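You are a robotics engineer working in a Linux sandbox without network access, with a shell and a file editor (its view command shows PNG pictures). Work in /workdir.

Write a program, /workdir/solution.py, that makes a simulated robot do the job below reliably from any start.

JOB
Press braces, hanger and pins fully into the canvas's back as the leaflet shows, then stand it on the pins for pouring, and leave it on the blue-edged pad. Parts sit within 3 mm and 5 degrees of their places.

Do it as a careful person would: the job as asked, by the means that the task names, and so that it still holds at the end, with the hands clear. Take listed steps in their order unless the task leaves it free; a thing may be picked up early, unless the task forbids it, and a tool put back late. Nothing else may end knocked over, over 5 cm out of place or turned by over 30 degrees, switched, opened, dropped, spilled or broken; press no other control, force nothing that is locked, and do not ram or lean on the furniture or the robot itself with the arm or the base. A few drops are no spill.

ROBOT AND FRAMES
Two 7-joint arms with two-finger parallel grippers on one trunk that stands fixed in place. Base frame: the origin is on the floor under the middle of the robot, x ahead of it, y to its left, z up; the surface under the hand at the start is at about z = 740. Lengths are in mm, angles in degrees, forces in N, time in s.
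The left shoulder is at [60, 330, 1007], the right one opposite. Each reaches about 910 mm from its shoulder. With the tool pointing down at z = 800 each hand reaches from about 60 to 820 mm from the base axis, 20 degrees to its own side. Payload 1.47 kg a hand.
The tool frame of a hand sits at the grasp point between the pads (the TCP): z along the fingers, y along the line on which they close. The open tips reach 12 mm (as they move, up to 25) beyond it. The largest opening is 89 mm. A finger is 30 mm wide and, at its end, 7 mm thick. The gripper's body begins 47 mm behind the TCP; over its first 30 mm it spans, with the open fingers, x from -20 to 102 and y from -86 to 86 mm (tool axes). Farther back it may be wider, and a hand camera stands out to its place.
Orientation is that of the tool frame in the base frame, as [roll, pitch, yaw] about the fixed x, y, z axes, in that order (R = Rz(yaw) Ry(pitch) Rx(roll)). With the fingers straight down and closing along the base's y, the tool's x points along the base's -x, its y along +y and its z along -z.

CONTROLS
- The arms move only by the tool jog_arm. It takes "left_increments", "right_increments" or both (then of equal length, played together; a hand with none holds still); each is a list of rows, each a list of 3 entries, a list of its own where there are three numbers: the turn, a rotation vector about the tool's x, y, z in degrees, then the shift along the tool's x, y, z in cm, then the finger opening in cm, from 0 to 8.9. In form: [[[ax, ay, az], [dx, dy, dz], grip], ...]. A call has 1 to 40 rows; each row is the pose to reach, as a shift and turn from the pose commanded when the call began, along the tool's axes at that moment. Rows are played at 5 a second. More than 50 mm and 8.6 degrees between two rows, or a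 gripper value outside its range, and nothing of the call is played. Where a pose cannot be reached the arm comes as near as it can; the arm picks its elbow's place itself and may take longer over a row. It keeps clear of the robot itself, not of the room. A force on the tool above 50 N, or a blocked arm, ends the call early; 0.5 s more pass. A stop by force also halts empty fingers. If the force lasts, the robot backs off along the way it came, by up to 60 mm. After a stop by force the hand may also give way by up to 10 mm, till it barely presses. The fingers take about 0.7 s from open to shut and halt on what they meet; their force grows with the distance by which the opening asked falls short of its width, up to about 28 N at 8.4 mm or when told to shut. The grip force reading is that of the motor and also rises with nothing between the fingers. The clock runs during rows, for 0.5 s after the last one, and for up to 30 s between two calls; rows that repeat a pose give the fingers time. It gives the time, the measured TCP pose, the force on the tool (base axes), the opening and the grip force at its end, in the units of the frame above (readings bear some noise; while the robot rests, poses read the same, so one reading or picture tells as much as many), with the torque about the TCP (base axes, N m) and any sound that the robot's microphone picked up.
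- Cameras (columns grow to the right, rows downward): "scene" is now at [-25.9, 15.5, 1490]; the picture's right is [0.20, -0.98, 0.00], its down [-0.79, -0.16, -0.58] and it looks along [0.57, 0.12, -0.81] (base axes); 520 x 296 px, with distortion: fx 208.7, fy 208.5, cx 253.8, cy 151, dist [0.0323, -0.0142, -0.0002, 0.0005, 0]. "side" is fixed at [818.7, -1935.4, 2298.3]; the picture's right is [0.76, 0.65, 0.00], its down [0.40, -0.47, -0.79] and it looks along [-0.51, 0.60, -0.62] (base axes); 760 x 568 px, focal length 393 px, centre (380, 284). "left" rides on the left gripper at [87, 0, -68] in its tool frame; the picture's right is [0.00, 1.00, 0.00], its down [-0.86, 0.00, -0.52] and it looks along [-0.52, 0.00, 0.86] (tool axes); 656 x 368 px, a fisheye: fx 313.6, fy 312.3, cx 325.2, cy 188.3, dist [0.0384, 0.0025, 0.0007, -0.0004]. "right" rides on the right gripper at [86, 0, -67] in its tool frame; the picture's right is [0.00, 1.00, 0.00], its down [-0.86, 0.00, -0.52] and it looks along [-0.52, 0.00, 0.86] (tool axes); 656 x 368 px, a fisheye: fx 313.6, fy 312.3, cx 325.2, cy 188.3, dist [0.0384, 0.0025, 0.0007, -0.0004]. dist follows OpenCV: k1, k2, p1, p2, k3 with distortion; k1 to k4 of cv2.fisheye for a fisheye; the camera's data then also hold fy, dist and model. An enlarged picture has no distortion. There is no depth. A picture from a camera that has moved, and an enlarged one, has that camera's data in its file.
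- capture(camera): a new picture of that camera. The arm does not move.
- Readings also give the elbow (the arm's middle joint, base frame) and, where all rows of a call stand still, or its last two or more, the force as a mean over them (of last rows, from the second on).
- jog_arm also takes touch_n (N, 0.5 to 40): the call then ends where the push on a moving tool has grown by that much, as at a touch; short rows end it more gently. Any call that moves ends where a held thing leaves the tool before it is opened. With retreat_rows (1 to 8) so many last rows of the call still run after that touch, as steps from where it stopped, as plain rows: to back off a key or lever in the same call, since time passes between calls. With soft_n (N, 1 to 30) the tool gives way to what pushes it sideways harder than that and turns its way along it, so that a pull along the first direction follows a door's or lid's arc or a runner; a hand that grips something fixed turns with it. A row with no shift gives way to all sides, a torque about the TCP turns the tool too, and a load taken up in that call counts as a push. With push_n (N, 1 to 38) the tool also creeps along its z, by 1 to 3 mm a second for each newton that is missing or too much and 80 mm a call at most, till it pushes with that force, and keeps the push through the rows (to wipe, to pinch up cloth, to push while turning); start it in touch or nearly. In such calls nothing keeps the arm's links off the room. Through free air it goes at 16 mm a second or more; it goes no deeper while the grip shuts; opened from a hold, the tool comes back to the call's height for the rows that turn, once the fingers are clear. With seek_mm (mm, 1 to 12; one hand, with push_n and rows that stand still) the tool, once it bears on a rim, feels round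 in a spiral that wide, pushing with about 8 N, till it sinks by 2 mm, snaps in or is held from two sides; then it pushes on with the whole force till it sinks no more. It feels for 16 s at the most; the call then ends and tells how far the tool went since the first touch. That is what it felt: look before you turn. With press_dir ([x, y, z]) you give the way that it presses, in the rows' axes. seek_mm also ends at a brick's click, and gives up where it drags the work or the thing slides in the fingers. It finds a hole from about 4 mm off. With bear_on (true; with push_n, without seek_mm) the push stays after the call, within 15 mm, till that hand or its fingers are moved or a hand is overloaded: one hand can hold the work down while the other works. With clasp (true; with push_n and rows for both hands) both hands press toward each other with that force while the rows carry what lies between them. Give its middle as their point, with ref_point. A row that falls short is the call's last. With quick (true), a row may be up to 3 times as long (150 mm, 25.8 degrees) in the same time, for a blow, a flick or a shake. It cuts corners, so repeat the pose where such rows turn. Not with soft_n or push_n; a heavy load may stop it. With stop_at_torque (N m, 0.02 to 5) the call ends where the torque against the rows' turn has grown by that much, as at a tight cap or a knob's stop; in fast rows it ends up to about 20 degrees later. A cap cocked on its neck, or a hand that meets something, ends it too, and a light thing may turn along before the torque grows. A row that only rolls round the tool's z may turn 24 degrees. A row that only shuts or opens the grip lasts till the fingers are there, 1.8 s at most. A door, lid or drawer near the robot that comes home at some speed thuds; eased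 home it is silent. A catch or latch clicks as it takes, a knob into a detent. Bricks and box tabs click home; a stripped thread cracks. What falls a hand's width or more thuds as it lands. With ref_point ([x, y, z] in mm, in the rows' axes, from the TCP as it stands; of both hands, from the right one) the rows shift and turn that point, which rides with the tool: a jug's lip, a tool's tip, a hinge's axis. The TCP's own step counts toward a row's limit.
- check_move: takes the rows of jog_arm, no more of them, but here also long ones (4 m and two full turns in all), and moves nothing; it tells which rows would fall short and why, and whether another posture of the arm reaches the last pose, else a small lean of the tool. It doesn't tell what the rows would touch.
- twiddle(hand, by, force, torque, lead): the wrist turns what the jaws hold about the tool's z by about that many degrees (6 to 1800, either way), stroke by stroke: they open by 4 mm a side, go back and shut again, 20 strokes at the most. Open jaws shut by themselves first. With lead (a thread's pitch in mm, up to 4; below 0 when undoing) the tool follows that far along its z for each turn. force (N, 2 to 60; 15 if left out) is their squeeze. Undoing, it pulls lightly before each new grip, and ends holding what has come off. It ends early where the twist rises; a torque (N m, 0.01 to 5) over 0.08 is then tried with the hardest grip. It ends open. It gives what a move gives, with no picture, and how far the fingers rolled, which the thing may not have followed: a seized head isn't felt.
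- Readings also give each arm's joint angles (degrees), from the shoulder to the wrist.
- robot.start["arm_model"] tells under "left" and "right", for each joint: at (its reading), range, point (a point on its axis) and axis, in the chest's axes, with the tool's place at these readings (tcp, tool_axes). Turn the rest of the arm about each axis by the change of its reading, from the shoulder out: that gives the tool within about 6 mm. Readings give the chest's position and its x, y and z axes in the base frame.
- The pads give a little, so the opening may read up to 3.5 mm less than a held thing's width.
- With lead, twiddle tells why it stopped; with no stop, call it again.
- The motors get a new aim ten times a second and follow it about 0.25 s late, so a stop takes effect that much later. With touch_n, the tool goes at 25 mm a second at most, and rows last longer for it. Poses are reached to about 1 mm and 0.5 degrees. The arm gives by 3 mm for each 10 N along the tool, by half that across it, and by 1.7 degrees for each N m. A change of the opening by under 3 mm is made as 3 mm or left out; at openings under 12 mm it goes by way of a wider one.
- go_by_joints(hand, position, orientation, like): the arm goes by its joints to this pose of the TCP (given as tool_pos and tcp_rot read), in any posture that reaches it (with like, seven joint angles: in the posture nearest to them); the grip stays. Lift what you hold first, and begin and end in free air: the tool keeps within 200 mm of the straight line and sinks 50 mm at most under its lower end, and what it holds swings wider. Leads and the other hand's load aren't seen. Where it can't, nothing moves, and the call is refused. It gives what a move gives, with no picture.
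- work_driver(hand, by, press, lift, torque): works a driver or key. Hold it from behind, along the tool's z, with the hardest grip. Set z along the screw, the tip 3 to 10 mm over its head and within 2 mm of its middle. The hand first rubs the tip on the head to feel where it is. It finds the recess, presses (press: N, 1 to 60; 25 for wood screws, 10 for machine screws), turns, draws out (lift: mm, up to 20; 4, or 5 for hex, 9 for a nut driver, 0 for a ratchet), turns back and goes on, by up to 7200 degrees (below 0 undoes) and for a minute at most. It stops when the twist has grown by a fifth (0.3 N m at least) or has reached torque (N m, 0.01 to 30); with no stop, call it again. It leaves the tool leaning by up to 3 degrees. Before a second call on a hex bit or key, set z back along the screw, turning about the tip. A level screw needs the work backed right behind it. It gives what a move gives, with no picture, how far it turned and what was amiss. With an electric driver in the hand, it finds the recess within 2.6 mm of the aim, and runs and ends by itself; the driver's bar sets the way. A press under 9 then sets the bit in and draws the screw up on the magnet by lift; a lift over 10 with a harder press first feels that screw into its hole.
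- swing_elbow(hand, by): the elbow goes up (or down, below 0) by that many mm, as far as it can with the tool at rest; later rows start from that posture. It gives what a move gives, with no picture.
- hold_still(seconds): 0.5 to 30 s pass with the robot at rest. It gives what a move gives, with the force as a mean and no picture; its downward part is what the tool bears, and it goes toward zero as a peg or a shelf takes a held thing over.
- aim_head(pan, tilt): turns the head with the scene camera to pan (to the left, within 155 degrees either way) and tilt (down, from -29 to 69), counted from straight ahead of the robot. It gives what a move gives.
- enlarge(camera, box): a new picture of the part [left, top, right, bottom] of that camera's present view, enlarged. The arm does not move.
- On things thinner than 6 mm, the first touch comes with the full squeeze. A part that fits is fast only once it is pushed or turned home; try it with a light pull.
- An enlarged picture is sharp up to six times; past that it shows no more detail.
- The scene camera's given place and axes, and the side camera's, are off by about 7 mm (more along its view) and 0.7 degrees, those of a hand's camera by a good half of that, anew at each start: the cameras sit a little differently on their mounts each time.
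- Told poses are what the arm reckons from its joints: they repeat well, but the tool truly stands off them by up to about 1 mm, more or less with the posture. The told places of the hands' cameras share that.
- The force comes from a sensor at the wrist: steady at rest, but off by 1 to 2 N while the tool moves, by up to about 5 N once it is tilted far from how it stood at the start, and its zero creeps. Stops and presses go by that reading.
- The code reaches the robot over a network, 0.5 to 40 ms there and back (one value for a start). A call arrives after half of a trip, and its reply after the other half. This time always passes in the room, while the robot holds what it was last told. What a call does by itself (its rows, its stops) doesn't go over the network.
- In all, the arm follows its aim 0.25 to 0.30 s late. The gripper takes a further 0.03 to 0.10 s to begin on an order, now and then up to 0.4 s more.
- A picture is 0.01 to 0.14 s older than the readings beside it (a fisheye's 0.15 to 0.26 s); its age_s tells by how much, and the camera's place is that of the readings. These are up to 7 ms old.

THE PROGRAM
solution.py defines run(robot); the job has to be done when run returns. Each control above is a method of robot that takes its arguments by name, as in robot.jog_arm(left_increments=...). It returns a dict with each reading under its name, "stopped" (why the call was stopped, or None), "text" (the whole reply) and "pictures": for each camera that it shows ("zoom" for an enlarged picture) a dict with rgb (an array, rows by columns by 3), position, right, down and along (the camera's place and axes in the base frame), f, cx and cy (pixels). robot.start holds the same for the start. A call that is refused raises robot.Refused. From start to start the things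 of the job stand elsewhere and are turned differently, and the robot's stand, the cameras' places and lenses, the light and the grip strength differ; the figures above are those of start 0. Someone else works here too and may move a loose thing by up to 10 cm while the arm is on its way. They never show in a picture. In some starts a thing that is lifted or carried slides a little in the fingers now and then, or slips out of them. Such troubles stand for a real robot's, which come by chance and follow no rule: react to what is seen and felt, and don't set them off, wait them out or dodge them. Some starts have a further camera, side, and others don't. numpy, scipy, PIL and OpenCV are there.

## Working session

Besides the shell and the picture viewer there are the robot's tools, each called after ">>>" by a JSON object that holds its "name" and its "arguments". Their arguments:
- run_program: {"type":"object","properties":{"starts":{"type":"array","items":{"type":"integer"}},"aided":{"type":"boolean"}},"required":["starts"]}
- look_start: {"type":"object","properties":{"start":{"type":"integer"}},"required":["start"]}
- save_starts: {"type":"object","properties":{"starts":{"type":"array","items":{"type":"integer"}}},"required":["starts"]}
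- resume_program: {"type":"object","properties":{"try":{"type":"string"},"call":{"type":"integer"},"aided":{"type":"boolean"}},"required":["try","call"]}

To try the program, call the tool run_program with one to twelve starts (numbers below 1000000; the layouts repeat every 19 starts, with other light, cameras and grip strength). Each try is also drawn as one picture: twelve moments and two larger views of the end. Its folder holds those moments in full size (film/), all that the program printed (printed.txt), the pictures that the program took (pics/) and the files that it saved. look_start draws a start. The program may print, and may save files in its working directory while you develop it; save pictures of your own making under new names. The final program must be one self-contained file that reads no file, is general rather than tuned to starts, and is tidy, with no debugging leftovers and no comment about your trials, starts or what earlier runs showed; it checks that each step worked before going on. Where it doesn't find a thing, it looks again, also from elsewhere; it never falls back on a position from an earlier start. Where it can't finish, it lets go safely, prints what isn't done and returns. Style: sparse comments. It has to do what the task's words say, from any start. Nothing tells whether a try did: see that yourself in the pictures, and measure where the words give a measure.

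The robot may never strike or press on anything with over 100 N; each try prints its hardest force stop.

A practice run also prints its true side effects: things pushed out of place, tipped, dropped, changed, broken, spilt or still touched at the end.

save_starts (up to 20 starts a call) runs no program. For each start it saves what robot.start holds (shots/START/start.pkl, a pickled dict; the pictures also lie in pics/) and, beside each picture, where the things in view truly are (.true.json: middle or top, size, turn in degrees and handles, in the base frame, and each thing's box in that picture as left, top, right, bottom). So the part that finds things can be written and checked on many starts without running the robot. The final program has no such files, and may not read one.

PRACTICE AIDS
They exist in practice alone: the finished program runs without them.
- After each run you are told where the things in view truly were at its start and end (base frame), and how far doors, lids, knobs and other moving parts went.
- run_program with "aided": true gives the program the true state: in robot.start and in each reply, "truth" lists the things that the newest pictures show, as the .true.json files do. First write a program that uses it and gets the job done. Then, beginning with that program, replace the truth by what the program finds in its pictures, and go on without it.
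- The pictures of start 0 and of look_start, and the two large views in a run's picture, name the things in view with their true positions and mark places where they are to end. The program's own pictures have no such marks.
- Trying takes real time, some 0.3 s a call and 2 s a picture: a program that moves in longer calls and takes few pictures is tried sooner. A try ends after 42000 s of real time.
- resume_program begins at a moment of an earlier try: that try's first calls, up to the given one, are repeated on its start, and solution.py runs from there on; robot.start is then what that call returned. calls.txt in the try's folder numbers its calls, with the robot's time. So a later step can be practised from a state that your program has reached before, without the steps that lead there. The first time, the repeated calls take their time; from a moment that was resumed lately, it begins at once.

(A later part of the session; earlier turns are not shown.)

```bash
cd /workdir; cat src/f_bench.py src/h_brace.py src/l_run.py
```

```text
BARE, WHOLE = ('canvas',), ('canvas', 'fitted')


class Bench:
    """The hands, and what is known of the things on the table."""

    def __init__(self, robot):
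        self.robot, self.things = robot, {'mast': Box(Pose((-100, 0, 1150)), np.array([75, 75, 450]))}
        self.readings = dict(robot.start, snaps=0)
        self.left, self.right = (Hand(robot, side, self.things, self.readings) for side in ('left', 'right'))
        self.left.other, self.right.other = self.right, self.left
        self.pad = self.canvas = None
        self.facing, self.attempt = 90, 0
        self.fitted, self.pins, self.tried = {}, [], []

    @property
    def snaps(self):
        """How many snaps have been heard in the present step."""
        return self.readings['snaps']

    def boxes(self, but=()):
        return chosen(self.things, but)

    def forget(self, kind):
        for name in [name for name in self.things if name.startswith(kind)]:
            del self.things[name]

    def worn(self, grip):
        """The cost of a grip that is like one that was tried before."""
        return sum(2 * (length < 30) + 2 * (length < 8 and angle < 8) for length, angle in map(grip.apart, self.tried))

    def use(self, hand):
        """Takes the other hand out of the way."""
        hand.other.park()
        return hand

    def put_canvas(self, pose):
        self.canvas = pose
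        self.things['canvas cloth'] = Box(pose @ Pose(-Z * (THICK - 1)), np.append(CANVAS, 1))
        for k in range(4):
            a, b = np.roll(CANVAS, k)
            bar = flat(0, 0, 0, 90 * k) @ Pose((0, b - BAR / 2, -THICK / 2))
            self.things['canvas bar %d' % k] = Box(pose @ bar, np.array([a, BAR / 2, THICK / 2]))
        self.forget('fitted')
        for name, box in self.fitted.items():
            self.things['fitted ' + name] = Box(pose @ box.pose, box.half)

    def over_canvas(self, point, margin=0.0):
        return bool((np.abs(self.canvas.inv()(point)[:2]) < CANVAS + margin).all())

    def exposure(self, point):
        """The cost of holding a thing near the table's edge, which runs just in front of the pad."""
        return max(0, -PAD[0] + 65 - self.pad.inv()(point)[0]) / 25

    def hide_fitted(self, picture, kinds, margin):
        for name, box in self.fitted.items():
            if name.startswith(kinds):
                picture.hide((self.canvas @ box.pose)(corners(box.half + margin)))

    def scene_pictures(self):
        """Pictures from the head with the arms out of the way, first as it stands and then turned about."""
        self.left.park()
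        self.right.park()
        self.left.wait()
        for pan in (None, 0, 25, -25):
            if pan is not None:
                self.robot.aim_head(pan=pan, tilt=50)
                self.left.wait()
            yield Picture(self.robot.enlarge(camera='scene', box=[120, 45, 390, 199])['pictures']['zoom'])

    def spot_canvas(self, picture):
        score, pose = search([picture], Grid(flat(600, 50, BACK, 0), (420, 520), 4), FRAME, range(0, 180, 2))[0]
        return fit_outline([picture], pose, FRAME, (8, 4), step=8)[0] if score > 0.5 else None

    def survey(self):
        """Finds the pad, the canvas and the leaflet roughly, with the head's camera."""
        for picture in self.scene_pictures():
            self.pad, canvas = find_pad(picture), self.spot_canvas(picture)
            leaflet = self.pad and find_leaflet(picture, self.pad)
            if canvas and leaflet:
                self.put_leaflet(leaflet)
                return self.put_canvas(canvas)
        raise Trouble('the pad, the canvas and the leaflet were not all found')

    def see_pad(self):
        """Finds the pad and the leaflet finely, with a hand's camera."""
        hand = self.use(self.left)
        for distance in (460, 420, 500):
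            hand.visit(self.pad.p, distance, off=0)
            pad = find_pad(hand.look(self.pad(corners(np.append(PAD + 50, 0)))))
            sheet = self.things['leaflet'].pose
            hand.visit(sheet((40, -50, 0)), distance, slants=(40, 30, 50), off=0)
            leaflet = pad and find_leaflet(hand.look(sheet(corners(np.append(SHEET_HALF + 40, 0)))), pad)
            if leaflet:
                self.pad = pad
                return self.put_leaflet(leaflet)
        raise Trouble('the pad and the leaflet were not found')

    def put_leaflet(self, foot):
        self.things['leaflet'] = Box(foot @ SHEET @ Pose((0, SHEET_HALF[1], -20)), np.append(SHEET_HALF + 5, 25))

    def open_rings(self):
        return [ring for ring in RINGS if all(box_distance(box, ring) > 1 for box in self.fitted.values())]

    def hanger_side(self, picture, pose):
        """How well the picture shows the hanger, or its holes, where they are on a canvas at that pose."""
        if 'hanger' in self.fitted:
            return fit_outline([picture], pose @ HANGER_SEAT, rectangle(*HANGER[:2]), (3, 1.2), (2, 2, *FIXED[2:]), 1.5)[1]
        return len(find_rings(picture, pose, 7, HANGER_HOLES)) / 2

    def see_canvas(self, hand):
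        """Finds the canvas, which lies on its face, from above."""
        self.use(hand)
        for attempt in range(4):
            self.put_canvas(flat(*self.canvas.p[:2], BACK, self.canvas.yaw))
            hand.visit(self.canvas.p, 400 + 30 * (attempt % 2), off=2)
            hand.clear_view()
            picture = hand.look(self.canvas(corners(np.append(CANVAS, 0))), 25 + 40 * attempt)
            _, pose = search([picture], Grid(Pose(self.canvas.p), 360, 3), FRAME, range(0, 180, 2))[0]
            pose, share = fit_outline([picture], pose, FRAME, (6, 3), step=6)
            askew, score = fit_outline([picture], pose, FRAME, (12, 8, 5, 3), (20, 20, 15, 5, 5, 20), 6)
            if score > share + 0.08 and not lies_level(askew):
                pose = askew
            ways = sorted((pose, pose @ flat(0, 0, 0, 180)), key=lambda way: way.apart(self.canvas)[1])
            sides = [self.hanger_side(picture, way) for way in ways]
            dbg('canvas', score, pose, sides)  #DBG
            if score > 0.65 and back_up(picture, pose):
                pose, centred = ways[int(sides[1] > sides[0] + 0.4)], norm(pose.p - self.canvas.p) < 60
                sights = find_rings(picture, pose, 7, self.open_rings())
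                self.put_canvas(fit_rings(sights, pose) if len(sights) > 2 and lies_level(pose) else pose)
                dbg('   ->', self.canvas, true(self.robot, 'pouring canvas'))  #DBG
                if centred and (np.ptp(sides) > 0.4 or hand.load or attempt > 1):
                    return picture
            elif not hand.load:
                self.put_canvas(next(filter(None, map(self.spot_canvas, self.scene_pictures())), self.canvas))
        raise Trouble('the canvas was not found')

    def check_canvas(self, picture):
        """Corrects the canvas's place from a close picture; tells whether it was there."""
        self.hide_fitted(picture, ('pin', 'hanger'), 3)
        edges = FRAME + 3 * POCKETS + [edge for brace in (LONG, SHORT) if brace.name in self.fitted
                                       for edge in brace.seat(rectangle(*brace.half[:2]))]
        shifts = [(x, y, 0) for x in (0, -4, 4) for y in (0, -4, 4)]
        pose, share = refit([picture], self.canvas, edges, shifts, (3, 1.5, 1), (4, 4, 0.01, 0.01, 0.01, 1.5), 2.5)
        each_way = [fit_outline([picture], pose, [(a, b) for a, b in edges if abs(a[k] - b[k]) > 1], (1,), FIXED, 1.5)[1]
                    for k in (0, 1)]
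        dbg('check canvas', pose, share, np.round(each_way, 2))  #DBG
        found = share > 0.4 and min(each_way) > 0.25
        if found:
            self.put_canvas(pose)
        return found

    def check_holes(self, picture, holes):
        """Corrects the canvas's place so that these holes lie where a close picture shows them."""
        if not self.check_canvas(picture):
            return False
        found = [(hole, find_ring(picture, self.canvas(hole), 7)) for hole in holes]
        shifts = [picture.on_level(uv, BACK) - self.canvas(hole) for hole, uv in found if uv is not None]
        dbg('holes', shifts)  #DBG
        if shifts:
            self.put_canvas(self.canvas.moved(np.mean(shifts, 0)))
        return bool(shifts)

    def calibrate(self, hand):
        """Learns the camera's seat on the hand from the canvas's rings."""
        hand.correction = Pose()
        sights, canvas = find_rings(self.see_canvas(hand), self.canvas, 7, RINGS), self.canvas
        near = min(canvas(PIN_HOLES), key=lambda p: abs(norm(p - hand.shoulder) - 560))
        for target, distance, azimuth, slant, margin in (
                (canvas.p, 330, 80, 0, 220), (near, 170, 80, 0, 25), (near, 170, 0, 30, 25),
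                (near, 170, -80, 0, 25), (canvas.p, 330, -80, 0, 220), (canvas.p, 330, 0, 30, 220)):
            options = list(product((1, 0.75, 0.5, 0.25), (0, 15, 30, -15, -30)))
            hand.begin([[hand.viewpoint(target, distance, bearing(target - hand.shoulder) + a * azimuth, slant + s, 5)]
                        for a, s in options], [3 - 3 * a + abs(s) / 15 for a, s in options], fingers=True)
            sights += find_rings(hand.look(target, margin), canvas, 13, RINGS)
            hand.correction, canvas, agreeing = fit_camera(sights, canvas)
        dbg('calibration', len(sights), hand.correction, canvas, agreeing)  #DBG
        if agreeing < max(15, 0.8 * len(sights)):
            raise Trouble('the pictures of the %s camera do not agree' % hand.side)
        self.put_canvas(canvas)

    def scan(self, hand, area):
        """Pictures from above that show each place of an area of the table twice."""
        self.use(hand)
        a, b = area.half
        pictures = []
        for x, distance, half in ((-0.46 * a, 320, 0.63 * a), (0.46 * a, 320, 0.63 * a), (0, 430, a)):
            hand.visit(area.pose((x, 0, 0)), distance, off=2)
            hand.clear_view()
            pictures.append(hand.look(area.pose((x, 0, 0) + corners((half, b, 0)))))
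            self.hide_fitted(pictures[-1], 'pin', 4)
        return pictures

    def areas(self, side):
        """Where to look for things that belong to one side of the pad: there first, then everywhere else."""
        for y, b in ((340 * side, 200), (0, 250), (600 * side, 150), (-340 * side, 200)):
            middle = self.pad @ Pose((10, y, 0))
            if abs(middle.p[1]) < 800:
                yield self.left if middle.p[1] > 100 else self.right, Box(middle, (270, b))

    def see_brace(self, brace):
        """Finds a loose brace: the first plain sight of it, or else the best one of all."""
        self.things.pop(brace.name, None)
        fits = []
        for hand, area in self.areas(1):
            fits.append(find_brace(self.scan(hand, area), brace, area))
            if fits[-1][1] > 0.65:
                break
        pose, share = max(fits, key=lambda fit: fit[1])
        if share < 0.28:
            raise Trouble('the %s was not found' % brace.name)
        dbg('   ->', pose, true(self.robot, brace.name))  #DBG
        self.things[brace.name] = Box(pose @ Pose(-Z * brace.half[2]), brace.half)
        self.things.setdefault('rest of ' + brace.name, Box(flat(*pose.p[:2], TABLE + 9, pose.yaw), (112, 28, 9)))
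        return pose

    def see_small_parts(self):
        """Looks over one area after another, notes the loose pins and their block, and yields the pictures."""
        self.put_pins([])
        for k, (hand, area) in enumerate(self.areas(-1)):
            pictures = self.scan(hand, area)
            block = find_block(pictures, area) if k == 0 else None
            if block:
                self.things['block'] = Box(block @ Pose(-Z * BLOCK[2]), BLOCK)
            known = [box.pose.p for name, box in self.things.items() if name.startswith(('loose pin', 'fitted pin'))]
            self.put_pins(self.pins + [p for p in find_pins(pictures, area) if all(norm(pin_middle(p) - k) > 15 for k in known)])
            yield hand, area, pictures

    def put_pins(self, pins):
        self.pins = pins
        self.forget('loose pin')
        for k, pin in enumerate(pins):
            self.things['loose pin %d' % k] = Box(Pose(pin_middle(pin), pin.R), (9.5, 9.5, PIN_HEIGHT / 2))


def brace_in_view(brace, eye):
    """The edges of a brace's end, and of its sides near that end, as seen from a place in its frame."""
    a, b, _ = brace.half - 0.15
    return [((a, -b, z), (a, b, z)) for z in (0, -9 * (eye[0] > a + 5))] * 2 + [((a, y, 0), (a - 150, y, 0)) for y in (b, -b)]


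def pick_brace(bench, brace):
    """Picks the brace up and brings it over its seat; tells the grip, its pose in the hand, and the seat."""
    hand, gap = bench.left, 2 * brace.half[1]
    lying = bench.see_brace(brace)
    ways, costs, choices = [], [], []
    for end, seat, lean, inset in product((0, 180), (brace.seat, brace.seat @ flat(0, 0, 0, 180)), (0, 12, 24), (72, 55)):
        grip = pinch(np.array([brace.half[0] - inset, 0, lean / 4 - 8]), tool_axes(0, lean), gap, 0)
        start, goal = lying @ flat(0, 0, 0, end), bench.canvas @ seat
        high = max(start.p[2], BACK + 12) + 22
        near, over = flat(goal.p[0], start.p[1], high, start.yaw), flat(*goal.p[:2], high, goal.yaw)
        path = [start.moved(45 * Z), start, flat(*start.p[:2], high, start.yaw), near]
        crowding = cramped(bench, start @ grip, gap + 9, brace.name)
        if crowding < 20:
            ways.append([pose @ grip for pose in path + [near.toward(over, k / 5) for k in range(1, 6)] + [goal]])
            costs.append(lean / 6 - inset / 10 + crowding / 3 + bench.worn(start @ grip) / 2)
            choices.append((start, grip, seat))
    if not ways:
        drag_clear(bench, brace.name, lying([(x, 0, 0) for x in (0, 45, -45)]))
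        raise Trouble('there was no room to grip the ' + brace.name)
    k = bench.use(hand).begin(ways, costs, gap=gap + 11)
    (start, grip, seat), way = choices[k], ways[k]
    bench.tried.append(start @ grip)
    hand.grip(gap + 11)
    picture = hand.look(start([(brace.half[0] + 15, 0, 0), (brace.half[0] - 130, 0, 0)]), 25)
    edges = brace_in_view(brace, start.inv()(picture.camera.p))
    seen, share = fit_outline([picture], start, edges, (4, 2, 1), (4, 3, 3, 0.01, 0.5, 1), 2)
    dbg('pick', start, seen, share)  #DBG
    if share < 0.6:
        raise Trouble('the %s is not where it was' % brace.name)
    pinch_at(hand, seen @ grip, gap, brace.name)
    held = hand.pose.inv() @ seen
    del bench.things[brace.name]
    hand.go(*way[2:-1], speed=120, spin=30)
    return grip, held, seat


def aim_brace(bench, hand, brace, grip, held, seat):
    """Looks at the held brace and the pocket under its end together; tells its pose in the hand."""
    for _ in range(2):
        goal = bench.canvas @ seat
        hand.go(goal @ Pose((-12, 0, 45)) @ grip)
        picture = hand.look(goal([(brace.half[0] + 30, 0, 0), (0, 0, 0)]), 25)
        seen, share = refit([picture], hand.pose @ held, brace_in_view(brace, held.inv()(MOUNT.p)), [(x, 0, 0) for x in (0, -6, 6)],
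                            (3, 1.5, 0.8), (5, 1, 1, 0.01, 1, 0.5), 2)
        dbg('held', hand.pose.inv() @ seen, share)  #DBG
        if share < 0.6:
            raise Trouble('the %s has shifted in the fingers' % brace.name)
        held = hand.pose.inv() @ seen
        picture.hide(seen(corners(brace.half + (2, 2, 1)) - Z * brace.half[2]))
        if bench.check_canvas(picture):
            return held
        bench.see_canvas(hand)
    raise Trouble('the pockets for the %s were not found' % brace.name)


def lay_brace(bench, brace):
    hand = bench.left
    grip, held, seat = pick_brace(bench, brace)

    def height():
        return (hand.pose @ held).p[2] - BACK

    for _ in range(5):
        held = aim_brace(bench, hand, brace, grip, held, seat)
        goal = bench.canvas @ seat @ held.inv()
        hand.go(goal.moved(15 * Z))
        hand.settle(goal.moved(15 * Z), 2)
        hand.feel(goal.moved(2 * Z), 4)
        dbg('lay', height(), hand.read('torque'))  #DBG
        if height() > 2.6:
            wiggle(hand, bench.canvas.p, 5, 2.2, 1.1)
            dbg('wiggled', height(), hand.read('torque'))  #DBG
        if height() < 4.5:
            hand.push(8, [hand.pose] * 5)
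            hand.push(1, [hand.pose] * 4)
            hand.release(35)
            return bench.see_canvas(hand)
        hand.go(hand.pose.moved(20 * Z), speed=50)
    raise Trouble('the %s did not go into its pockets' % brace.name)


def fit_brace(bench, brace):
    reach = brace.half[0] - 25
    fit(bench, brace.name, lambda: lay_brace(bench, brace), brace.seat([(x, 0, 0) for x in (28 * (brace is LONG), reach, -reach)]),
        Box(brace.seat @ Pose(-Z * brace.half[2]), brace.half))


PREPARING = [('finding the canvas', Bench.survey),
             ('measuring the left camera', lambda bench: bench.calibrate(bench.left)),
             ('finding the pad', Bench.see_pad),
             ('measuring the right camera', lambda bench: bench.calibrate(bench.right)),
             ('finding the small parts', see_hanger),
             ('finding the braces', lambda bench: [bench.see_brace(brace) for brace in (SHORT, LONG)]),
             ('laying out the canvas', lay_out_canvas)]
FITTING = [('fitting the long brace', lambda bench: fit_brace(bench, LONG)),
           ('fitting the short brace', lambda bench: fit_brace(bench, SHORT)),
           ('fitting the hanger', fit_hanger),
           ('fitting the first pin', lambda bench: fit_corner(bench, 2)),
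           ('fitting the second pin', lambda bench: fit_corner(bench, 0)),
           ('fitting the third pin', lambda bench: fit_corner(bench, 1)),
           ('fitting the fourth pin', lambda bench: fit_corner(bench, 3)),
           ('checking the pins', check_corners)]
STEPS = PREPARING + FITTING + [('standing the canvas on its pins', turn_over)]


def accomplish(bench, name, step):
    bench.readings['snaps'], bench.tried = 0, []
    for bench.attempt in range(10):
        try:
            if bench.attempt and (name, step) in FITTING:
                lay_out_canvas(bench, bench.facing, 60 if bench.attempt < 4 else 15)
            step(bench)
            state(bench)  #DBG
            return True
        except Exception as trouble:
            print('While %s: %s.' % (name, trouble))
            dbg('TROUBLE', name, trouble, 'call', bench.robot.n)  #DBG
            if not isinstance(trouble, (Trouble, bench.robot.Refused)): import traceback; print(traceback.format_exc())  #DBG
            for hand in sorted((bench.left, bench.right), key=lambda hand: bool(hand.load)):
                with suppress(Trouble, bench.robot.Refused):
                    hand.let_go()
    return False


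def run(robot):
    bench = Bench(robot)
    first = restore(bench) if 'RESUMED' in globals() else 0  #DBG
    for k, (name, step) in enumerate(STEPS):
        if k < first: continue  #DBG
        bench.step = k + 1  #DBG
        if not accomplish(bench, name, step):
            print('Not done: %s.' % ', '.join(name for name, _ in STEPS[k:]))
            break
    else:
        print('The canvas stands on its pins on the pad.')
    for hand in (bench.left, bench.right):
        with suppress(Trouble, robot.Refused):
            hand.park()
```

```bash
cd /workdir; cat src/g_canvas.py src/g_press.py
```

```text
def pinch(place, R, gap, depth):
    """The tool pose whose fingertips, at that gap, reach by depth past a place between them."""
    return Pose(place + R[:, 2] * (depth - tip(gap)), R)


def bar_grip(bar, offset, azimuth, lean=0.0):
    """A grip from above across one of the canvas's four bars, in the canvas's frame."""
    place = (offset, CANVAS[1 - bar % 2] - BAR / 2, 3.5 - THICK + 15 * np.sin(np.radians(abs(lean))))
    return flat(0, 0, 0, 90 * bar) @ pinch(np.array(place), tool_axes(azimuth, lean), BAR, 0)


def take_bar(bench, hand, grip, put_back):
    """Grips the canvas, starting from above the grip."""
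    hand.grip(BAR + 18)
    before = bench.canvas
    bench.tried.append(before @ grip)
    if not bench.check_canvas(hand.look(before(grip.p + 15 * grip.R[:, 2]), 130)) or bench.canvas.apart(before)[0] > 5:
        raise Trouble('the canvas is not where it was')
    pose = bench.canvas @ grip
    hand.go(pose.moved(20 * Z))
    if hand.feel(pose) > 3:
        raise Trouble('the fingers met something over the canvas')
    hand.take('canvas', BAR, put_back)


def clear_place(bench, yaw, cost):
    """The cheapest place on the pad for the canvas at that yaw that keeps well clear of other things."""
    rim = along_edges(rectangle(*CANVAS, -8), 15)[0]
    boxes = bench.boxes(but=WHOLE)
    nearest = np.abs(PIN_HOLES @ turn(Z, yaw)[0]).max() + 5 - PAD[0]

    def badness(pose):
        room = min(box_distance(box, pose(rim)).min() for box in boxes)
        return max(0, 40 - room) + 10 * max(0, 18 - room) + cost(pose)

    return min((bench.pad @ flat(x, y, THICK, yaw) for x in np.arange(nearest, 1, 10) for y in range(-100, 61, 10)), key=badness)


def work_place(bench, yaw):
    def cost(pose):
        far = np.linalg.norm((pose(PIN_HOLES) - bench.right.shoulder)[:, :2], axis=1).max()
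        return max(0, far - 800) / 4 + abs(pose.p[0] - 520) / 20 + abs(pose.p[1] - bench.pad.p[1]) / 20

    return clear_place(bench, yaw, cost)


def carry_canvas(bench, goal):
    """Lifts the canvas by a bar and lays it at the goal; tells whether a hand could do that in one go."""
    start, lift, boxes = bench.canvas, 50 * Z, bench.boxes(but=WHOLE)
    swing = min(bench.pad([(x, y, THICK) for x in (-70, -50, -85) for y in range(-40, 41, 10)]),
                key=lambda p: max(0, norm(CANVAS) + 15 - min(box_distance(b, p) for b in boxes)) + norm(p - goal.p) / 20) + lift
    twist = wrap(goal.yaw - start.yaw)
    paths = []
    for angle in [twist] + [twist - np.sign(twist) * 360] * (abs(twist) > 150):
        turning = [flat(*swing, start.yaw + a) for a in np.linspace(0, angle, 7)] if abs(angle) > 12 else []
        paths.append([start.moved(60 * Z), start, start.moved(lift), *turning, goal.moved(lift), goal])
    grips = [(bar_grip(bar, s * offset, azimuth, lean), bar % 2 + offset / 50 + abs(lean) / 8)
             for bar in range(4) for offset in ((46, 85), (34, 65))[bar % 2] for s in (1, -1)
             for azimuth in (0, 180) for lean in (0, 15, -15)]
    options = [(path, grip, cost + bench.worn(start @ grip)) for path in paths for grip, cost in grips
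               if finger_room([start @ grip], BAR + 18, bench.boxes(but=BARE))[0] > 2
               and finger_room([goal @ grip], BAR + 18, boxes)[0] > 2]
    for hand in (bench.left, bench.right):
        found = hand.plan([[pose @ grip for pose in path] for path, grip, _ in options], [o[2] for o in options],
                          BAR + 18, skip=WHOLE)
        if found:
            break
    else:
        return False
    path, grip, _ = options[found.number]
    bench.use(hand).travel(path[0] @ grip, found.posture)
    take_bar(bench, hand, grip, lambda: hand.feel(Pose(np.append(hand.pose.p[:2], (start @ grip).p[2]), hand.pose.R), 8))
    hand.go(*[pose @ grip for pose in path[2:-1]], (goal @ grip).moved(8 * Z), speed=100, spin=25)
    hand.feel(goal @ grip, 8)
    bench.put_canvas(goal)
    hand.grip(BAR + 18)
    hand.go(hand.pose.moved(60 * Z))
    return True


def lay_out_canvas(bench, yaw=90, leeway=15):
    """Brings the canvas to where both hands reach it; at the usual yaw it lies across in front of the robot."""
    goal, bench.facing = work_place(bench, yaw), yaw
    for _ in range(4):
        bench.see_canvas(bench.left)
        length, angle = bench.canvas.apart(goal)
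        dbg('lay out', goal, length, angle)  #DBG
        if length < leeway and angle < leeway / 4 and lies_level(bench.canvas):
            return
        stops = sorted((work_place(bench, yaw + a) for a in (90, -90)), key=lambda stop: bench.canvas.apart(stop)[1])
        if not any(carry_canvas(bench, stop) for stop in [goal] + stops):
            break
    raise Trouble('the canvas could not be laid out')


def lowest_finger(pose, gap):
    balls = finger_balls(gap)
    return (pose(balls[:, :3])[:, 2] - balls[:, 3]).min()


def cramped(bench, pose, gap, name):
    """The cost of bringing the open fingers down to a pose round the named thing; high where they would touch."""
    room = finger_room([pose.moved(z * Z) for z in (0, 8, 18)], gap, bench.boxes(but=(name, 'canvas cloth'))).min()
    return max(0, 6 - room) / 2 if room > 1 and lowest_finger(pose, gap) > TABLE + 0.5 else 99


def approach(bench, hand, options):
    """Brings the hand over the cheapest grip that it has room for and can reach; tells that option.

    An option is the thing's name and pose, the grip in its frame, the width gripped and a cost.
    """
    ranked = []
    for name, pose, grip, width, cost in options:
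        crowding, worn = cramped(bench, pose @ grip, width + 9, name), bench.worn(pose @ grip)
        if crowding < 20 and worn < 8:
            ranked.append((cost + crowding + worn, (name, pose, grip, width)))
    ranked.sort(key=lambda option: option[0])
    for batch in (ranked[:25], ranked[25:200]):
        ways = [[(pose @ grip).moved(z * Z) for z in (70, 0)] for _, (_, pose, grip, _) in batch]
        found = batch and hand.plan(ways, [cost for cost, _ in batch], batch[0][1][3] + 9)
        if found:
            bench.tried.append(ways[found.number][1])
            hand.travel(ways[found.number][0], found.posture)
            return batch[found.number][1]
    return None


def pinch_at(hand, pose, width, name):
    """Lowers the open fingers round a thing and shuts them on it."""
    def put_back():
        hand.begin([[pose.moved(45 * Z)]])
        hand.feel(pose, 4)

    hand.go(pose.moved(20 * Z))
    hand.settle(pose.moved(20 * Z), 1)
    if hand.feel(pose, 4) > 2.5:
        raise Trouble('the fingers met something over the ' + name)
    hand.take(name, width, put_back)


def put_aside(bench, hand, points, pitches=(0,)):
    """Lays a small thing, whose outermost points are given in the tool's frame, on a free spot that is easy to reach.

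    The hand is turned by one of the pitches about the line on which it closes.
    """
    spots = bench.pad([(x, y, 0) for x in range(-150, 121, 15) for y in range(-440, 100, 15)])
    room = np.min([box_distance(box, spots + 10 * Z) for box in bench.boxes()], 0)
    cost = np.maximum(0, 75 - room) / 8 + np.abs(np.linalg.norm((spots - bench.right.shoulder)[:, :2], axis=1) - 470) / 60
    options = [(k, a, pitch) for k in np.argsort(cost)[:36:6] for a in (0, 50, -50, 100, -100) for pitch in pitches]
    poses = []
    for k, a, pitch in options:
        R = turn(Z, a) @ hand.pose.R @ turn(Y, pitch)
        thing = points @ R.T
        poses.append(Pose(spots[k] - np.append(thing.mean(0)[:2], thing[:, 2].min()), R))
    pose = poses[hand.begin([[p.moved(50 * Z), p] for p in poses], [cost[k] + abs(a) / 100 for k, a, _ in options])]
    hand.go(pose.moved(15 * Z))
    hand.feel(pose.moved(0.5 * Z), 3)
    hand.release(50)


def fingertips_at(place, azimuth, lean):
    """The pose of a shut hand that bears on a place from above."""
    return Pose(place, tool_axes(azimuth, lean)) @ Pose((13 * np.sign(lean), 0, -tip(0) - 2 * np.tan(np.radians(abs(lean)))))


def drag_clear(bench, name, spots):
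    """Draws a thing that the fingers have no room to grip into the open, by bearing lightly on a spot on its top."""
    boxes, thing = bench.boxes(but=(name, 'canvas cloth')), bench.things[name]
    outline = thing.pose(along_edges(rectangle(*thing.half[:2]), 10)[0])
    way = max((28 * heading(a) for a in range(0, 360, 15)),
              key=lambda way: np.minimum(np.min([box_distance(box, outline + way) for box in boxes], 0), 25).mean())
    poses = [(fingertips_at(spot, a, lean), lean / 8) for spot in spots for a in range(0, 360, 30) for lean in (0, 15)]
    costs = [cost + bench.worn(pose) + max(0, 3 - finger_room([pose, pose.moved(way)], 0, boxes).min()) for pose, cost in poses]
    ways = [[pose.moved(45 * Z), pose, pose.moved(way)] for pose, _ in poses]
    hand = min((bench.left, bench.right), key=lambda hand: norm(hand.shoulder - thing.pose.p))
    bench.use(hand).grip(0)
    above, pose, _ = ways[hand.begin(ways, costs, skip=(name,))]
    bench.tried.append(pose)
    dbg('drag', name, pose, way)  #DBG
    hand.go(pose.moved(12 * Z))
    hand.feel(pose.moved(-4 * Z), 2)
    hand.push(2.5, [hand.pose.moved(share * way) for share in np.linspace(0, 1, 15)])
    hand.go(above.moved(way), speed=80)


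def bring_fingertips(bench, place, skip):
    """Brings a shut hand over a place, as upright as can be; tells the hand, its azimuth and its lean."""
    for leans in ((0,), (5, 10), (16, 24)):
        options = [(a, lean) for lean in leans for a in (0, -40, 40, -80, 80)]
        for hand in sorted((bench.left, bench.right), key=lambda h: norm(h.pose.p - place) + 2 * norm(h.shoulder - place)):
            out = bearing(place - hand.shoulder)
            poses = [fingertips_at(place, out + a, lean) for a, lean in options]
            found = hand.plan([[pose.moved(40 * Z), pose.moved(-12 * Z)] for pose in poses],
                              [lean / 4 + abs(a) / 200 for a, lean in options], 0, skip)
            if found:
                bench.use(hand).travel(poses[found.number].moved(40 * Z), found.posture)
                return hand, out + options[found.number][0], options[found.number][1]
    raise Trouble('no hand reaches the place to press')


def press(bench, spot, name):
    """Presses on a spot, given in the canvas's frame, ever harder until the part snaps home; tells how proud it stands."""
    for _ in range(3):
        hand, azimuth, lean = bring_fingertips(bench, bench.canvas(spot), ('canvas', 'fitted ' + name))
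        hand.grip(0)
        if bench.check_canvas(hand.look(bench.canvas(spot), 130)):
            break
        bench.see_canvas(hand)
    else:
        raise Trouble('the canvas is not where it was')
    pose = fingertips_at(bench.canvas(spot), azimuth, lean)
    hand.go(pose.moved(15 * Z))
    if hand.move(pose.moved(-5 * Z), speed=20, touch_n=4):
        dbg('press', hand.side, lean, name, spot, hand.pose.p[2] - pose.p[2])  #DBG
        for force in (12, 20, 26, 32, 38, 38):
            if force == 12 or not bench.snaps:
                hand.push(force, [hand.pose] * 10, soft_n=1)
                dbg('   ', force, hand.force, hand.pose.p - pose.p, bench.snaps)  #DBG
    proud = hand.pose.p[2] - pose.p[2]
    hand.ease_off()
    hand.go(pose.moved(40 * Z))
    return proud


def shows_in_seat(bench, box):
    """Whether a part's outline is seen where it belongs, as when it has fallen there from the hand."""
    picture = bench.see_canvas(bench.left)
    top = bench.canvas @ box.pose.moved((box.half[2] + 1) * Z)
    share = fit_outline([picture], top, rectangle(*box.half[:2]), (2.5, 1.2), (1, 1, 1, 0.01, 0.5, 0.5), 1.5)[1]
    dbg('in seat', share)  #DBG
    return share > 0.6


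def fit(bench, name, lay, spots, box):
    """Lays a part in its seat, unless it lies there already, and presses it until it is heard to snap home."""
    if not (name in bench.fitted or bench.snaps or bench.attempt % 2 and shows_in_seat(bench, box)):
        lay()
    bench.fitted[name] = box
    bench.put_canvas(bench.canvas)
    for spot in spots:
        proud = press(bench, spot, name)
        if bench.snaps:
            bench.readings['snaps'] = 0
            return
        if proud < -3.5:
            break
    del bench.fitted[name]
    bench.put_canvas(bench.canvas)
    raise Trouble('the %s did not snap home' % name)


def wiggle(hand, part, force, radius, twist=0.0):
    """Bears down lightly while the held part goes round a widening spiral, so that it drops into its seat."""
    here = hand.pose
    angles, radii = 0.8 * np.arange(39), np.linspace(0.3, 1, 39)
    hand.push(force, [here.swung(turn(Z, twist * r * np.sin(1.7 * a)), part).moved(radius * r * heading(np.degrees(a)))
                      for a, r in zip(angles, radii)] + [here])
```

```bash
cd /workdir; for r in runs/04[3579]_*; do echo "$r: $(grep -h 'TROUBLE' $r/log.txt | sed 's/.*TROUBLE//' | cut -c1-110 | tr '\n' ';' | cut -c1-420)"; done 2>/dev/null | head -60
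```

```text
runs/043_start19:  fitting the short brace the short brace did not snap home call 278;
runs/043_start22: 
runs/043_start24:  fitting the fourth pin the canvas slipped in the fingers call 564; fitting the fourth pin the canvas slipped in the fingers call 610; fitting the fourth pin the fingers met something over the pin call 669; fitting the fourth pin the canvas slipped in the fingers call 689; fitting the fourth pin the pin slipped in the fingers call 779;
runs/043_start25:  fitting the short brace the short brace slipped in the fingers call 216; fitting the short brace the short brace was not found call 281; fitting the short brace the short brace was not found call 348; fitting the short brace the short brace was not found call 415; fitting the short brace the short brace was not found call 482; fitting the short brace the short brace was not found call 549; fitting the short brace th
runs/043_start26:  fitting the short brace the short brace slipped in the fingers call 217; fitting the third pin the pin slipped in the fingers call 573;
runs/043_start28:  fitting the first pin the pin 2 did not snap home call 402; fitting the first pin no pin could be picked up call 575; fitting the first pin no pin could be picked up call 744; fitting the first pin no pin could be picked up call 914; fitting the first pin no pin could be picked up call 1084; fitting the first pin no pin could be picked up call 1257; fitting the first pin no pin could be picked up call 1429; fitting 
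runs/043_start30:  fitting the long brace the long brace slipped in the fingers call 169; fitting the short brace the short brace slipped in the fingers call 239; fitting the first pin the pin slipped in the fingers call 497; fitting the second pin the pin slipped in the fingers call 623; fitting the fourth pin no loose pin was found call 1007; fitting the fourth pin no loose pin was found call 1071; fitting the fourth pin no loose pi
runs/043_start31:  fitting the long brace the left hand cannot reach there call 159; fitting the long brace the left hand cannot reach there call 166; fitting the long brace the left hand cannot reach there call 175; fitting the long brace the left hand cannot reach there call 184; fitting the long brace the left hand cannot reach there call 193; fitting the long brace the left hand cannot reach there call 202; fitting the long brace 
runs/043_start32:  fitting the second pin the pin did not go into its hole call 508; fitting the second pin the pin is not where it was call 547; fitting the fourth pin the pin was missed call 769;
runs/043_start35:  fitting the short brace the short brace did not snap home call 283;
runs/043_start36: 
runs/043_start37:  fitting the hanger the hanger is not where it was call 276; fitting the fourth pin the pin slipped in the fingers call 660;
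runs/045_start25:  laying out the canvas the canvas slipped in the fingers call 159;
runs/045_start28: 
runs/045_start30:  fitting the fourth pin the pin slipped in the fingers call 954; fitting the fourth pin the canvas is not where it was call 975; fitting the fourth pin the canvas is not where it was call 993; fitting the fourth pin the canvas is not where it was call 1012; fitting the fourth pin the canvas is not where it was call 1030; fitting the fourth pin the canvas is not where it was call 1047; fitting the fourth pin the canva
runs/045_start31:  fitting the short brace the short brace slipped in the fingers call 300; fitting the hanger the hanger slipped in the fingers call 399; fitting the hanger the hanger is not where it was call 443;
runs/045_start38:  fitting the short brace the short brace did not snap home call 351;
runs/045_start39:  fitting the fourth pin the pin slipped in the fingers call 661; fitting the fourth pin the pin slipped in the fingers call 785;
runs/045_start40:  fitting the long brace the long brace slipped in the fingers call 182; fitting the first pin the pin slipped in the fingers call 443; fitting the fourth pin the canvas was not found call 784; fitting the fourth pin the pin slipped in the fingers call 856;
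runs/045_start41: 
runs/045_start42: 
runs/045_start43:  fitting the long brace the long brace slipped in the fingers call 195; standing the canvas on its pins the canvas slipped in the fingers call 818;
runs/045_start46:  fitting the third pin the pin was missed call 594;
runs/045_start48: 
runs/047_start50:  fitting the long brace the long brace slipped in the fingers call 201; fitting the long brace the long brace slipped in the fingers call 280; fitting the hanger the hanger is not where it was call 532; fitting the third pin the pin slipped in the fingers call 889; fitting the fourth pin the pin was missed call 1034; standing the canvas on its pins the canvas slipped in the fingers call 1190;
runs/047_start51:  fitting the fourth pin the pin slipped in the fingers call 727;
runs/047_start52: 
runs/047_start53: 
runs/047_start54: 
runs/047_start55: 
runs/047_start56:  fitting the long brace the long brace slipped in the fingers call 237; fitting the long brace the long brace is not where it was call 311; fitting the long brace the long brace is not where it was call 382; fitting the long brace the long brace is not where it was call 455; fitting the long brace the canvas slipped in the fingers call 473; fitting the long brace the long brace was not found call 556; fitting the lon
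runs/047_start57: 
runs/047_start58:  fitting the first pin the pin slipped in the fingers call 425;
runs/047_start59: 
runs/047_start60: 
runs/047_start62:  fitting the third pin the fingers met something over the pin call 550; fitting the fourth pin the fingers met something over the pin call 693; standing the canvas on its pins the canvas slipped in the fingers call 794; standing the canvas on its pins the canvas slipped in the fingers call 849; standing the canvas on its pins the canvas slipped in the fingers call 881; standing the canvas on its pins the canvas slipp
runs/049_start56: 
runs/049_start62:  fitting the short brace the short brace slipped in the fingers call 255;
runs/049_start63: 
runs/049_start64:  fitting the hanger the hanger is not where it was call 317; fitting the third pin the pin slipped in the fingers call 661; fitting the third pin the pin slipped in the fingers call 712;
runs/049_start65: 
runs/049_start66: 
runs/049_start67: 
runs/049_start68: 
runs/049_start69:  fitting the fourth pin the pin is not where it was call 904;
runs/049_start70:  fitting the fourth pin the pin slipped in the fingers call 679; fitting the fourth pin the fingers met something over the pin call 784; fitting the fourth pin the fingers met something over the pin call 841;
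runs/049_start71:  fitting the short brace there was no room to grip the short brace call 244;
runs/049_start72: 
```

```bash
cd /workdir; cat dev/exp_drop.py; cat dev/trace.py; for r in runs/050_start73 runs/050_start82; do echo $r; grep -n -i 'TROUBLE\|DROP\|inject' $r/log.txt | cut -c1-220 | head -12; done
```

```text
# dev only: lets things fall at random places, to exercise the recoveries
_call=Hand.call
_rng=np.random.default_rng(int(_time.time()*1000)%2**31)
MEAN={'pin':1500,'hanger':700,'long brace':600,'short brace':500,'canvas':900}
LEFT={'pin':3,'hanger':1,'long brace':1,'short brace':1,'canvas':2}
def _dropping(self,name,**a):
    if self.load and LEFT[self.load.name] and name in('jog_arm','go_by_joints') and not any(k in a for k in('push_n','touch_n')) and not self.other.holding:
        key=self.side+'_increments'
        L=norm(np.array(a['position'])-self.pose.p) if name!='jog_arm' else 10*np.linalg.norm(np.diff([[0,0,0]]+[r[1] for r in a[key]],axis=0),axis=1).sum()
        if _rng.random()<1-np.exp(-L/MEAN[self.load.name]):
            LEFT[self.load.name]-=1
            g=min(8.9,(self.gap+10)/10); still=lambda g:[[0,0,0],[0,0,0],g]
            if name=='jog_arm':
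                rows=a[key][:_rng.integers(1,len(a[key])+1)]
                r=self.robot.jog_arm(**{key:rows})
            else: r=self.robot.go_by_joints(**a)
            dbg('INJECTED',self.load.name,r[self.side+'_tool_pos'],r[self.side+'_tcp_rot'])
            self.robot.jog_arm(**{key:[still(g)]*3})
            return _call(self,'jog_arm',**{key:[still(0)]*5})
    return _call(self,name,**a)
Hand.call=_dropping

import time as _time, pickle as _pickle
np.set_printoptions(suppress=True, linewidth=200, precision=2)
_LOG=[]
def dbg(*a):
    s=' '.join(('%.2f'%x if isinstance(x,(float,np.floating)) else str(x)) for x in a)
    with open('log.txt','a') as f: f.write(s+'\n')
class Traced:
    def __init__(s,r): s.r=r; s.start=r.start; s.Refused=r.Refused; s.n=0; s.truth=r.start.get('truth'); s.fix()
    def fix(s):
        pics=s.start.get('pictures') or {}
        if 'left' in pics and 'right' in pics and s.start.get('clock',0)<1: return
        s.start=dict(s.start); s.start.update(s.r.hold_still(seconds=0.5))
        s.start['pictures']={k:s.r.capture(camera=k)['pictures'][k] for k in('left','right')}
        s.n=globals().get('RESUMED',0)+3
    def __getattr__(s,name):
        def f(**k):
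            try: r=getattr(s.r,name)(**k)
            except s.Refused as e:
                dbg('   REFUSED',name,str(e)[:200],{a:np.round(b).tolist() for a,b in k.items() if a in('position','orientation','like')}); raise
            s.n+=1
            if r.get('truth'): s.truth=r['truth']
            if name in('jog_arm','go_by_joints'):
                side=k.get('hand') or ('left' if 'left_increments' in k else 'right')
                o={a:b for a,b in k.items() if a not in('left_increments','right_increments','hand','position','orientation','like')}
                extra=[l for l in r['text'].split('\n') if not l.startswith(('left_','right_','clock','chest','head pan','left joints','right joints','stops so far','stopped'))]
                dbg('  #%d %.0fs %s %s'%(s.n,r['clock'],name[:3],side[0]),r[side+'_tool_pos'],r[side+'_tcp_rot'],'F',r[side+'_force'],'g',r[side+'_finger_gap'],'q',np.round(r[side+'_joint angles']).astype(int).tolist(),o or '',(r['stopped'] or '')[:110],' | '.join(extra)[:300])
            elif name in('enlarge','capture'):
                dbg('  #%d pic'%s.n,k)
                for p in r['pictures'].values(): cv2.imwrite('p%04d.jpg'%s.n,np.asarray(p['rgb'])[:,:,::-1],[1,93]) if False else None
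            return r
        return f
def true(robot,name):
    return [{k:t[k] for k in('centre','top','yaw','tilt') if k in t} for t in robot.truth or [] if t['name']==name]
def state(b):
    P=lambda p:'Pose(%s,%s)'%(p.p.tolist(),p.R.tolist())
    B=lambda d:'{'+','.join('%r:Box(%s,np.array(%s))'%(k,P(v.pose),list(map(float,v.half))) for k,v in d.items())+'}'
    with open('state%d.py'%b.robot.n,'w') as f:
        f.write('RESUMED=%d\n'%b.robot.n); f.write('def restore(b):\n b.pad=%s\n b.things.update(%s)\n b.fitted.update(%s)\n b.put_canvas(%s)\n b.left.correction=%s\n b.right.correction=%s\n for h in (b.left,b.right): h.opening=0 if h.read("gripper_force")>5 else min(h.gap,OPEN)\n return %d\n'%(P(b.pad),B(b.things),B(b.fitted),P(b.canvas),P(b.left.correction),P(b.right.correction),getattr(b,'step',0)))
    dbg('STATE',b.robot.n,getattr(b,'step',0),'clock',b.readings['clock'])
runs/050_start73
196:INJECTED long brace [560.5, 64.1, 808.1] [-179.8, -0.2, -59.1]
199:TROUBLE fitting the long brace the long brace slipped in the fingers call 194
448:INJECTED hanger [725.7, -269.5, 955.7] [-157.9, -47.7, -20.6]
451:TROUBLE fitting the hanger the hanger slipped in the fingers call 431
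783:INJECTED pin [616.6, -291.2, 1249.0] [-179.9, 77.7, 174.9]
786:TROUBLE fitting the third pin the pin slipped in the fingers call 734
1021:TROUBLE fitting the fourth pin no loose pin was found call 990
1079:TROUBLE fitting the fourth pin no loose pin was found call 1052
1131:TROUBLE fitting the fourth pin no loose pin was found call 1111
1189:TROUBLE fitting the fourth pin no loose pin was found call 1173
1241:TROUBLE fitting the fourth pin no loose pin was found call 1232
1299:TROUBLE fitting the fourth pin no loose pin was found call 1294
runs/050_start82
197:INJECTED long brace [706.4, 279.2, 809.0] [-179.8, -0.1, -28.0]
200:TROUBLE fitting the long brace the long brace slipped in the fingers call 194
344:INJECTED short brace [677.0, 365.3, 808.1] [-180.0, -0.2, -1.6]
347:TROUBLE fitting the short brace the short brace slipped in the fingers call 339
471:INJECTED hanger [690.3, -370.0, 834.7] [-179.8, -24.6, 48.5]
474:TROUBLE fitting the hanger the hanger slipped in the fingers call 453
651:INJECTED pin [653.9, -75.0, 835.6] [165.2, -46.9, -46.4]
654:TROUBLE fitting the first pin the pin slipped in the fingers call 613
1096:INJECTED pin [546.3, -353.1, 781.8] [-177.0, 0.0, 4.7]
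1099:TROUBLE fitting the fourth pin the pin slipped in the fingers call 1010
1173:TROUBLE fitting the fourth pin no loose pin was found call 1088
1226:TROUBLE fitting the fourth pin no loose pin was found call 1148
```

```bash
cd /workdir; for r in runs/04[3579]_*; do grep -B3 'TROUBLE.*brace slipped' $r/log.txt | grep -v TROUBLE | sed "s|^|${r#runs/} |" | cut -c1-135 | head -8; done | head -60
```

```text
043_start25   #213 267s jog l [697.7, 366.0, 787.7] [-179.9, 0.0, -1.6] F [0.4, -0.2, -0.2] g 38.40 q [-5, 44, 2, 83, -2, 53, -4] {'tou
043_start25   #214 270s jog l [697.6, 366.0, 787.7] [-179.9, 0.0, -1.6] F [0.3, -0.3, 0.5] g 25.30 q [-5, 44, 2, 83, -2, 53, -4]   
043_start25   #215 272s jog l [679.9, 258.1, 807.8] [-179.8, 0.1, -0.9] F [0.2, -0.2, -0.3] g 0.00 q [4, 40, 3, 87, -3, 53, 7]  stopped
043_start26   #214 297s jog l [680.3, 236.0, 786.3] [180.0, -0.4, 2.6] F [0.0, -0.9, 0.6] g 38.50 q [10, 42, -1, 87, 1, 50, 11] {'touch
043_start26   #215 301s jog l [680.3, 236.0, 786.6] [-180.0, -0.3, 2.6] F [0.2, -0.8, 0.5] g 24.80 q [10, 42, -1, 87, 1, 51, 11]   
043_start26   #216 302s jog l [627.7, 204.8, 808.8] [180.0, -0.1, 2.1] F [0.1, -0.9, 0.4] g 0.00 q [13, 32, -1, 100, 0, 48, 14]  stoppe
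043_start30   #166 212s jog l [654.2, 477.0, 785.2] [-179.9, -0.5, 2.2] F [-0.2, 1.0, 0.3] g 38.70 q [-12, 39, -2, 92, 2, 48, -13] {'to
043_start30   #167 216s jog l [654.2, 476.8, 785.2] [179.8, -0.6, 2.2] F [-0.6, 0.3, 0.1] g 24.80 q [-12, 39, -2, 92, 2, 48, -13]   
043_start30   #168 217s jog l [586.5, 464.7, 809.6] [179.9, -0.1, 0.9] F [-0.9, 0.9, -0.2] g 0.00 q [-12, 26, -2, 111, 2, 44, -15]  sto
043_start30 --
043_start30   #236 309s jog l [620.0, 419.3, 786.3] [-180.0, -0.2, 3.0] F [-0.4, 0.3, 0.2] g 38.70 q [-8, 32, -1, 105, 1, 43, -7] {'tou
043_start30   #237 312s jog l [620.0, 419.4, 786.4] [-180.0, -0.2, 3.0] F [-0.2, 0.3, 0.7] g 24.80 q [-8, 32, -1, 105, 1, 43, -7]   
043_start30   #238 314s jog l [549.1, 416.8, 807.3] [-180.0, -0.2, 2.5] F [-0.4, 0.4, 0.2] g 0.00 q [-9, 18, -1, 122, 1, 39, -8]  stopp
045_start31   #297 409s jog l [738.4, 301.8, 786.5] [-180.0, 0.1, -0.6] F [0.2, -0.3, 0.3] g 35.60 q [1, 54, 2, 66, -2, 60, 3] {'touch_
045_start31   #298 413s jog l [738.0, 301.9, 786.6] [-180.0, 0.0, -0.6] F [0.2, -0.2, 0.5] g 24.80 q [1, 54, 2, 66, -2, 60, 3]   
045_start31   #299 415s jog l [593.5, 300.4, 808.1] [-179.9, -0.3, -0.6] F [0.5, -0.3, 0.0] g 0.00 q [1, 24, 2, 113, -1, 43, 4]  stoppe
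045_start40   #179 240s jog l [495.7, 376.8, 786.3] [180.0, -0.3, 1.1] F [0.0, 0.5, 0.3] g 36.00 q [-3, 12, -3, 136, 1, 32, -6] {'touch
045_start40   #180 243s jog l [496.0, 377.4, 787.0] [180.0, -0.4, 1.4] F [-0.3, 0.1, 0.9] g 24.80 q [-3, 12, -4, 136, 1, 32, -6]   
045_start40   #181 245s jog l [587.3, 362.2, 808.2] [-179.9, 0.4, -1.9] F [-0.2, 0.3, 0.3] g 0.00 q [-2, 24, -2, 114, 1, 43, -6]  stopp
045_start43   #192 263s jog l [728.7, 539.0, 786.3] [180.0, -0.6, 15.5] F [0.4, 0.0, -0.1] g 35.90 q [-17, 60, -1, 56, 1, 64, -2] {'tou
045_start43   #193 267s jog l [728.7, 539.0, 786.4] [180.0, -0.6, 15.5] F [0.6, 0.0, -0.1] g 24.80 q [-17, 60, -1, 56, 1, 64, -2]   
045_start43   #194 272s jog l [585.0, 220.7, 810.0] [179.9, 0.2, 89.8] F [0.3, 0.0, 0.2] g 0.00 q [22, 25, -10, 112, 7, 43, 97]  stoppe
047_start50   #198 258s jog l [768.3, 358.3, 789.5] [179.7, -12.2, -1.0] F [-0.7, -0.1, 1.0] g 36.40 q [-3, 51, 0, 75, 1, 42, -4] {'tou
047_start50   #199 262s jog l [767.8, 358.1, 789.2] [179.7, -12.3, -1.0] F [-1.2, -0.1, 0.9] g 24.80 q [-3, 50, 0, 76, 1, 42, -4]   
047_start50   #200 263s jog l [710.5, 357.3, 811.3] [-179.7, -11.9, -0.6] F [-0.5, 0.2, 0.6] g 0.00 q [-2, 37, 0, 95, 1, 36, -4]  stopp
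047_start50 --
047_start50   #277 364s jog l [606.9, 360.6, 787.7] [179.7, -0.7, 177.7] F [-0.6, -0.2, 0.6] g 25.20 q [-20, 67, 46, 56, 136, -72, 16] 
047_start50   #278 369s jog l [535.0, 99.3, 809.6] [179.6, 0.2, 89.9] F [-0.6, 0.1, 0.6] g 24.80 q [-2, 66, 63, 71, 122, -75, -32]   
047_start50   #279 370s jog l [533.9, 87.9, 818.5] [-179.7, 0.0, 89.9] F [-0.4, 0.2, 0.3] g 0.00 q [1, 67, 64, 66, 123, -77, -32]  stop
047_start56   #234 298s jog l [565.2, 367.5, 786.6] [-179.9, -0.5, -22.6] F [0.2, 0.1, 0.1] g 24.80 q [-2, 22, -2, 120, 2, 37, -28]   
047_start56   #235 303s jog l [504.9, -61.9, 807.8] [179.9, 0.0, -89.9] F [0.4, -0.2, -0.1] g 23.20 q [26, 36, 18, 97, -14, 50, -40]   
047_start56   #236 304s jog l [504.9, -57.7, 811.7] [-180.0, -0.1, -90.4] F [0.6, 0.2, -0.1] g 0.00 q [25, 35, 19, 97, -14, 50, -41]  s
049_start62   #252 349s jog l [705.2, 473.2, 787.1] [-179.9, 0.0, 15.0] F [0.0, 0.0, 0.2] g 36.00 q [-14, 49, 2, 74, -2, 57, 3] {'touch
049_start62   #253 352s jog l [705.2, 473.2, 787.2] [-179.9, 0.0, 15.0] F [0.0, 0.1, 0.1] g 24.90 q [-14, 49, 2, 74, -2, 57, 3]   
049_start62   #254 355s jog l [629.1, 412.2, 808.3] [-179.9, 0.2, 12.5] F [-0.2, 0.2, 0.3] g 0.00 q [-11, 31, 3, 102, -2, 48, 6]  stopp
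```

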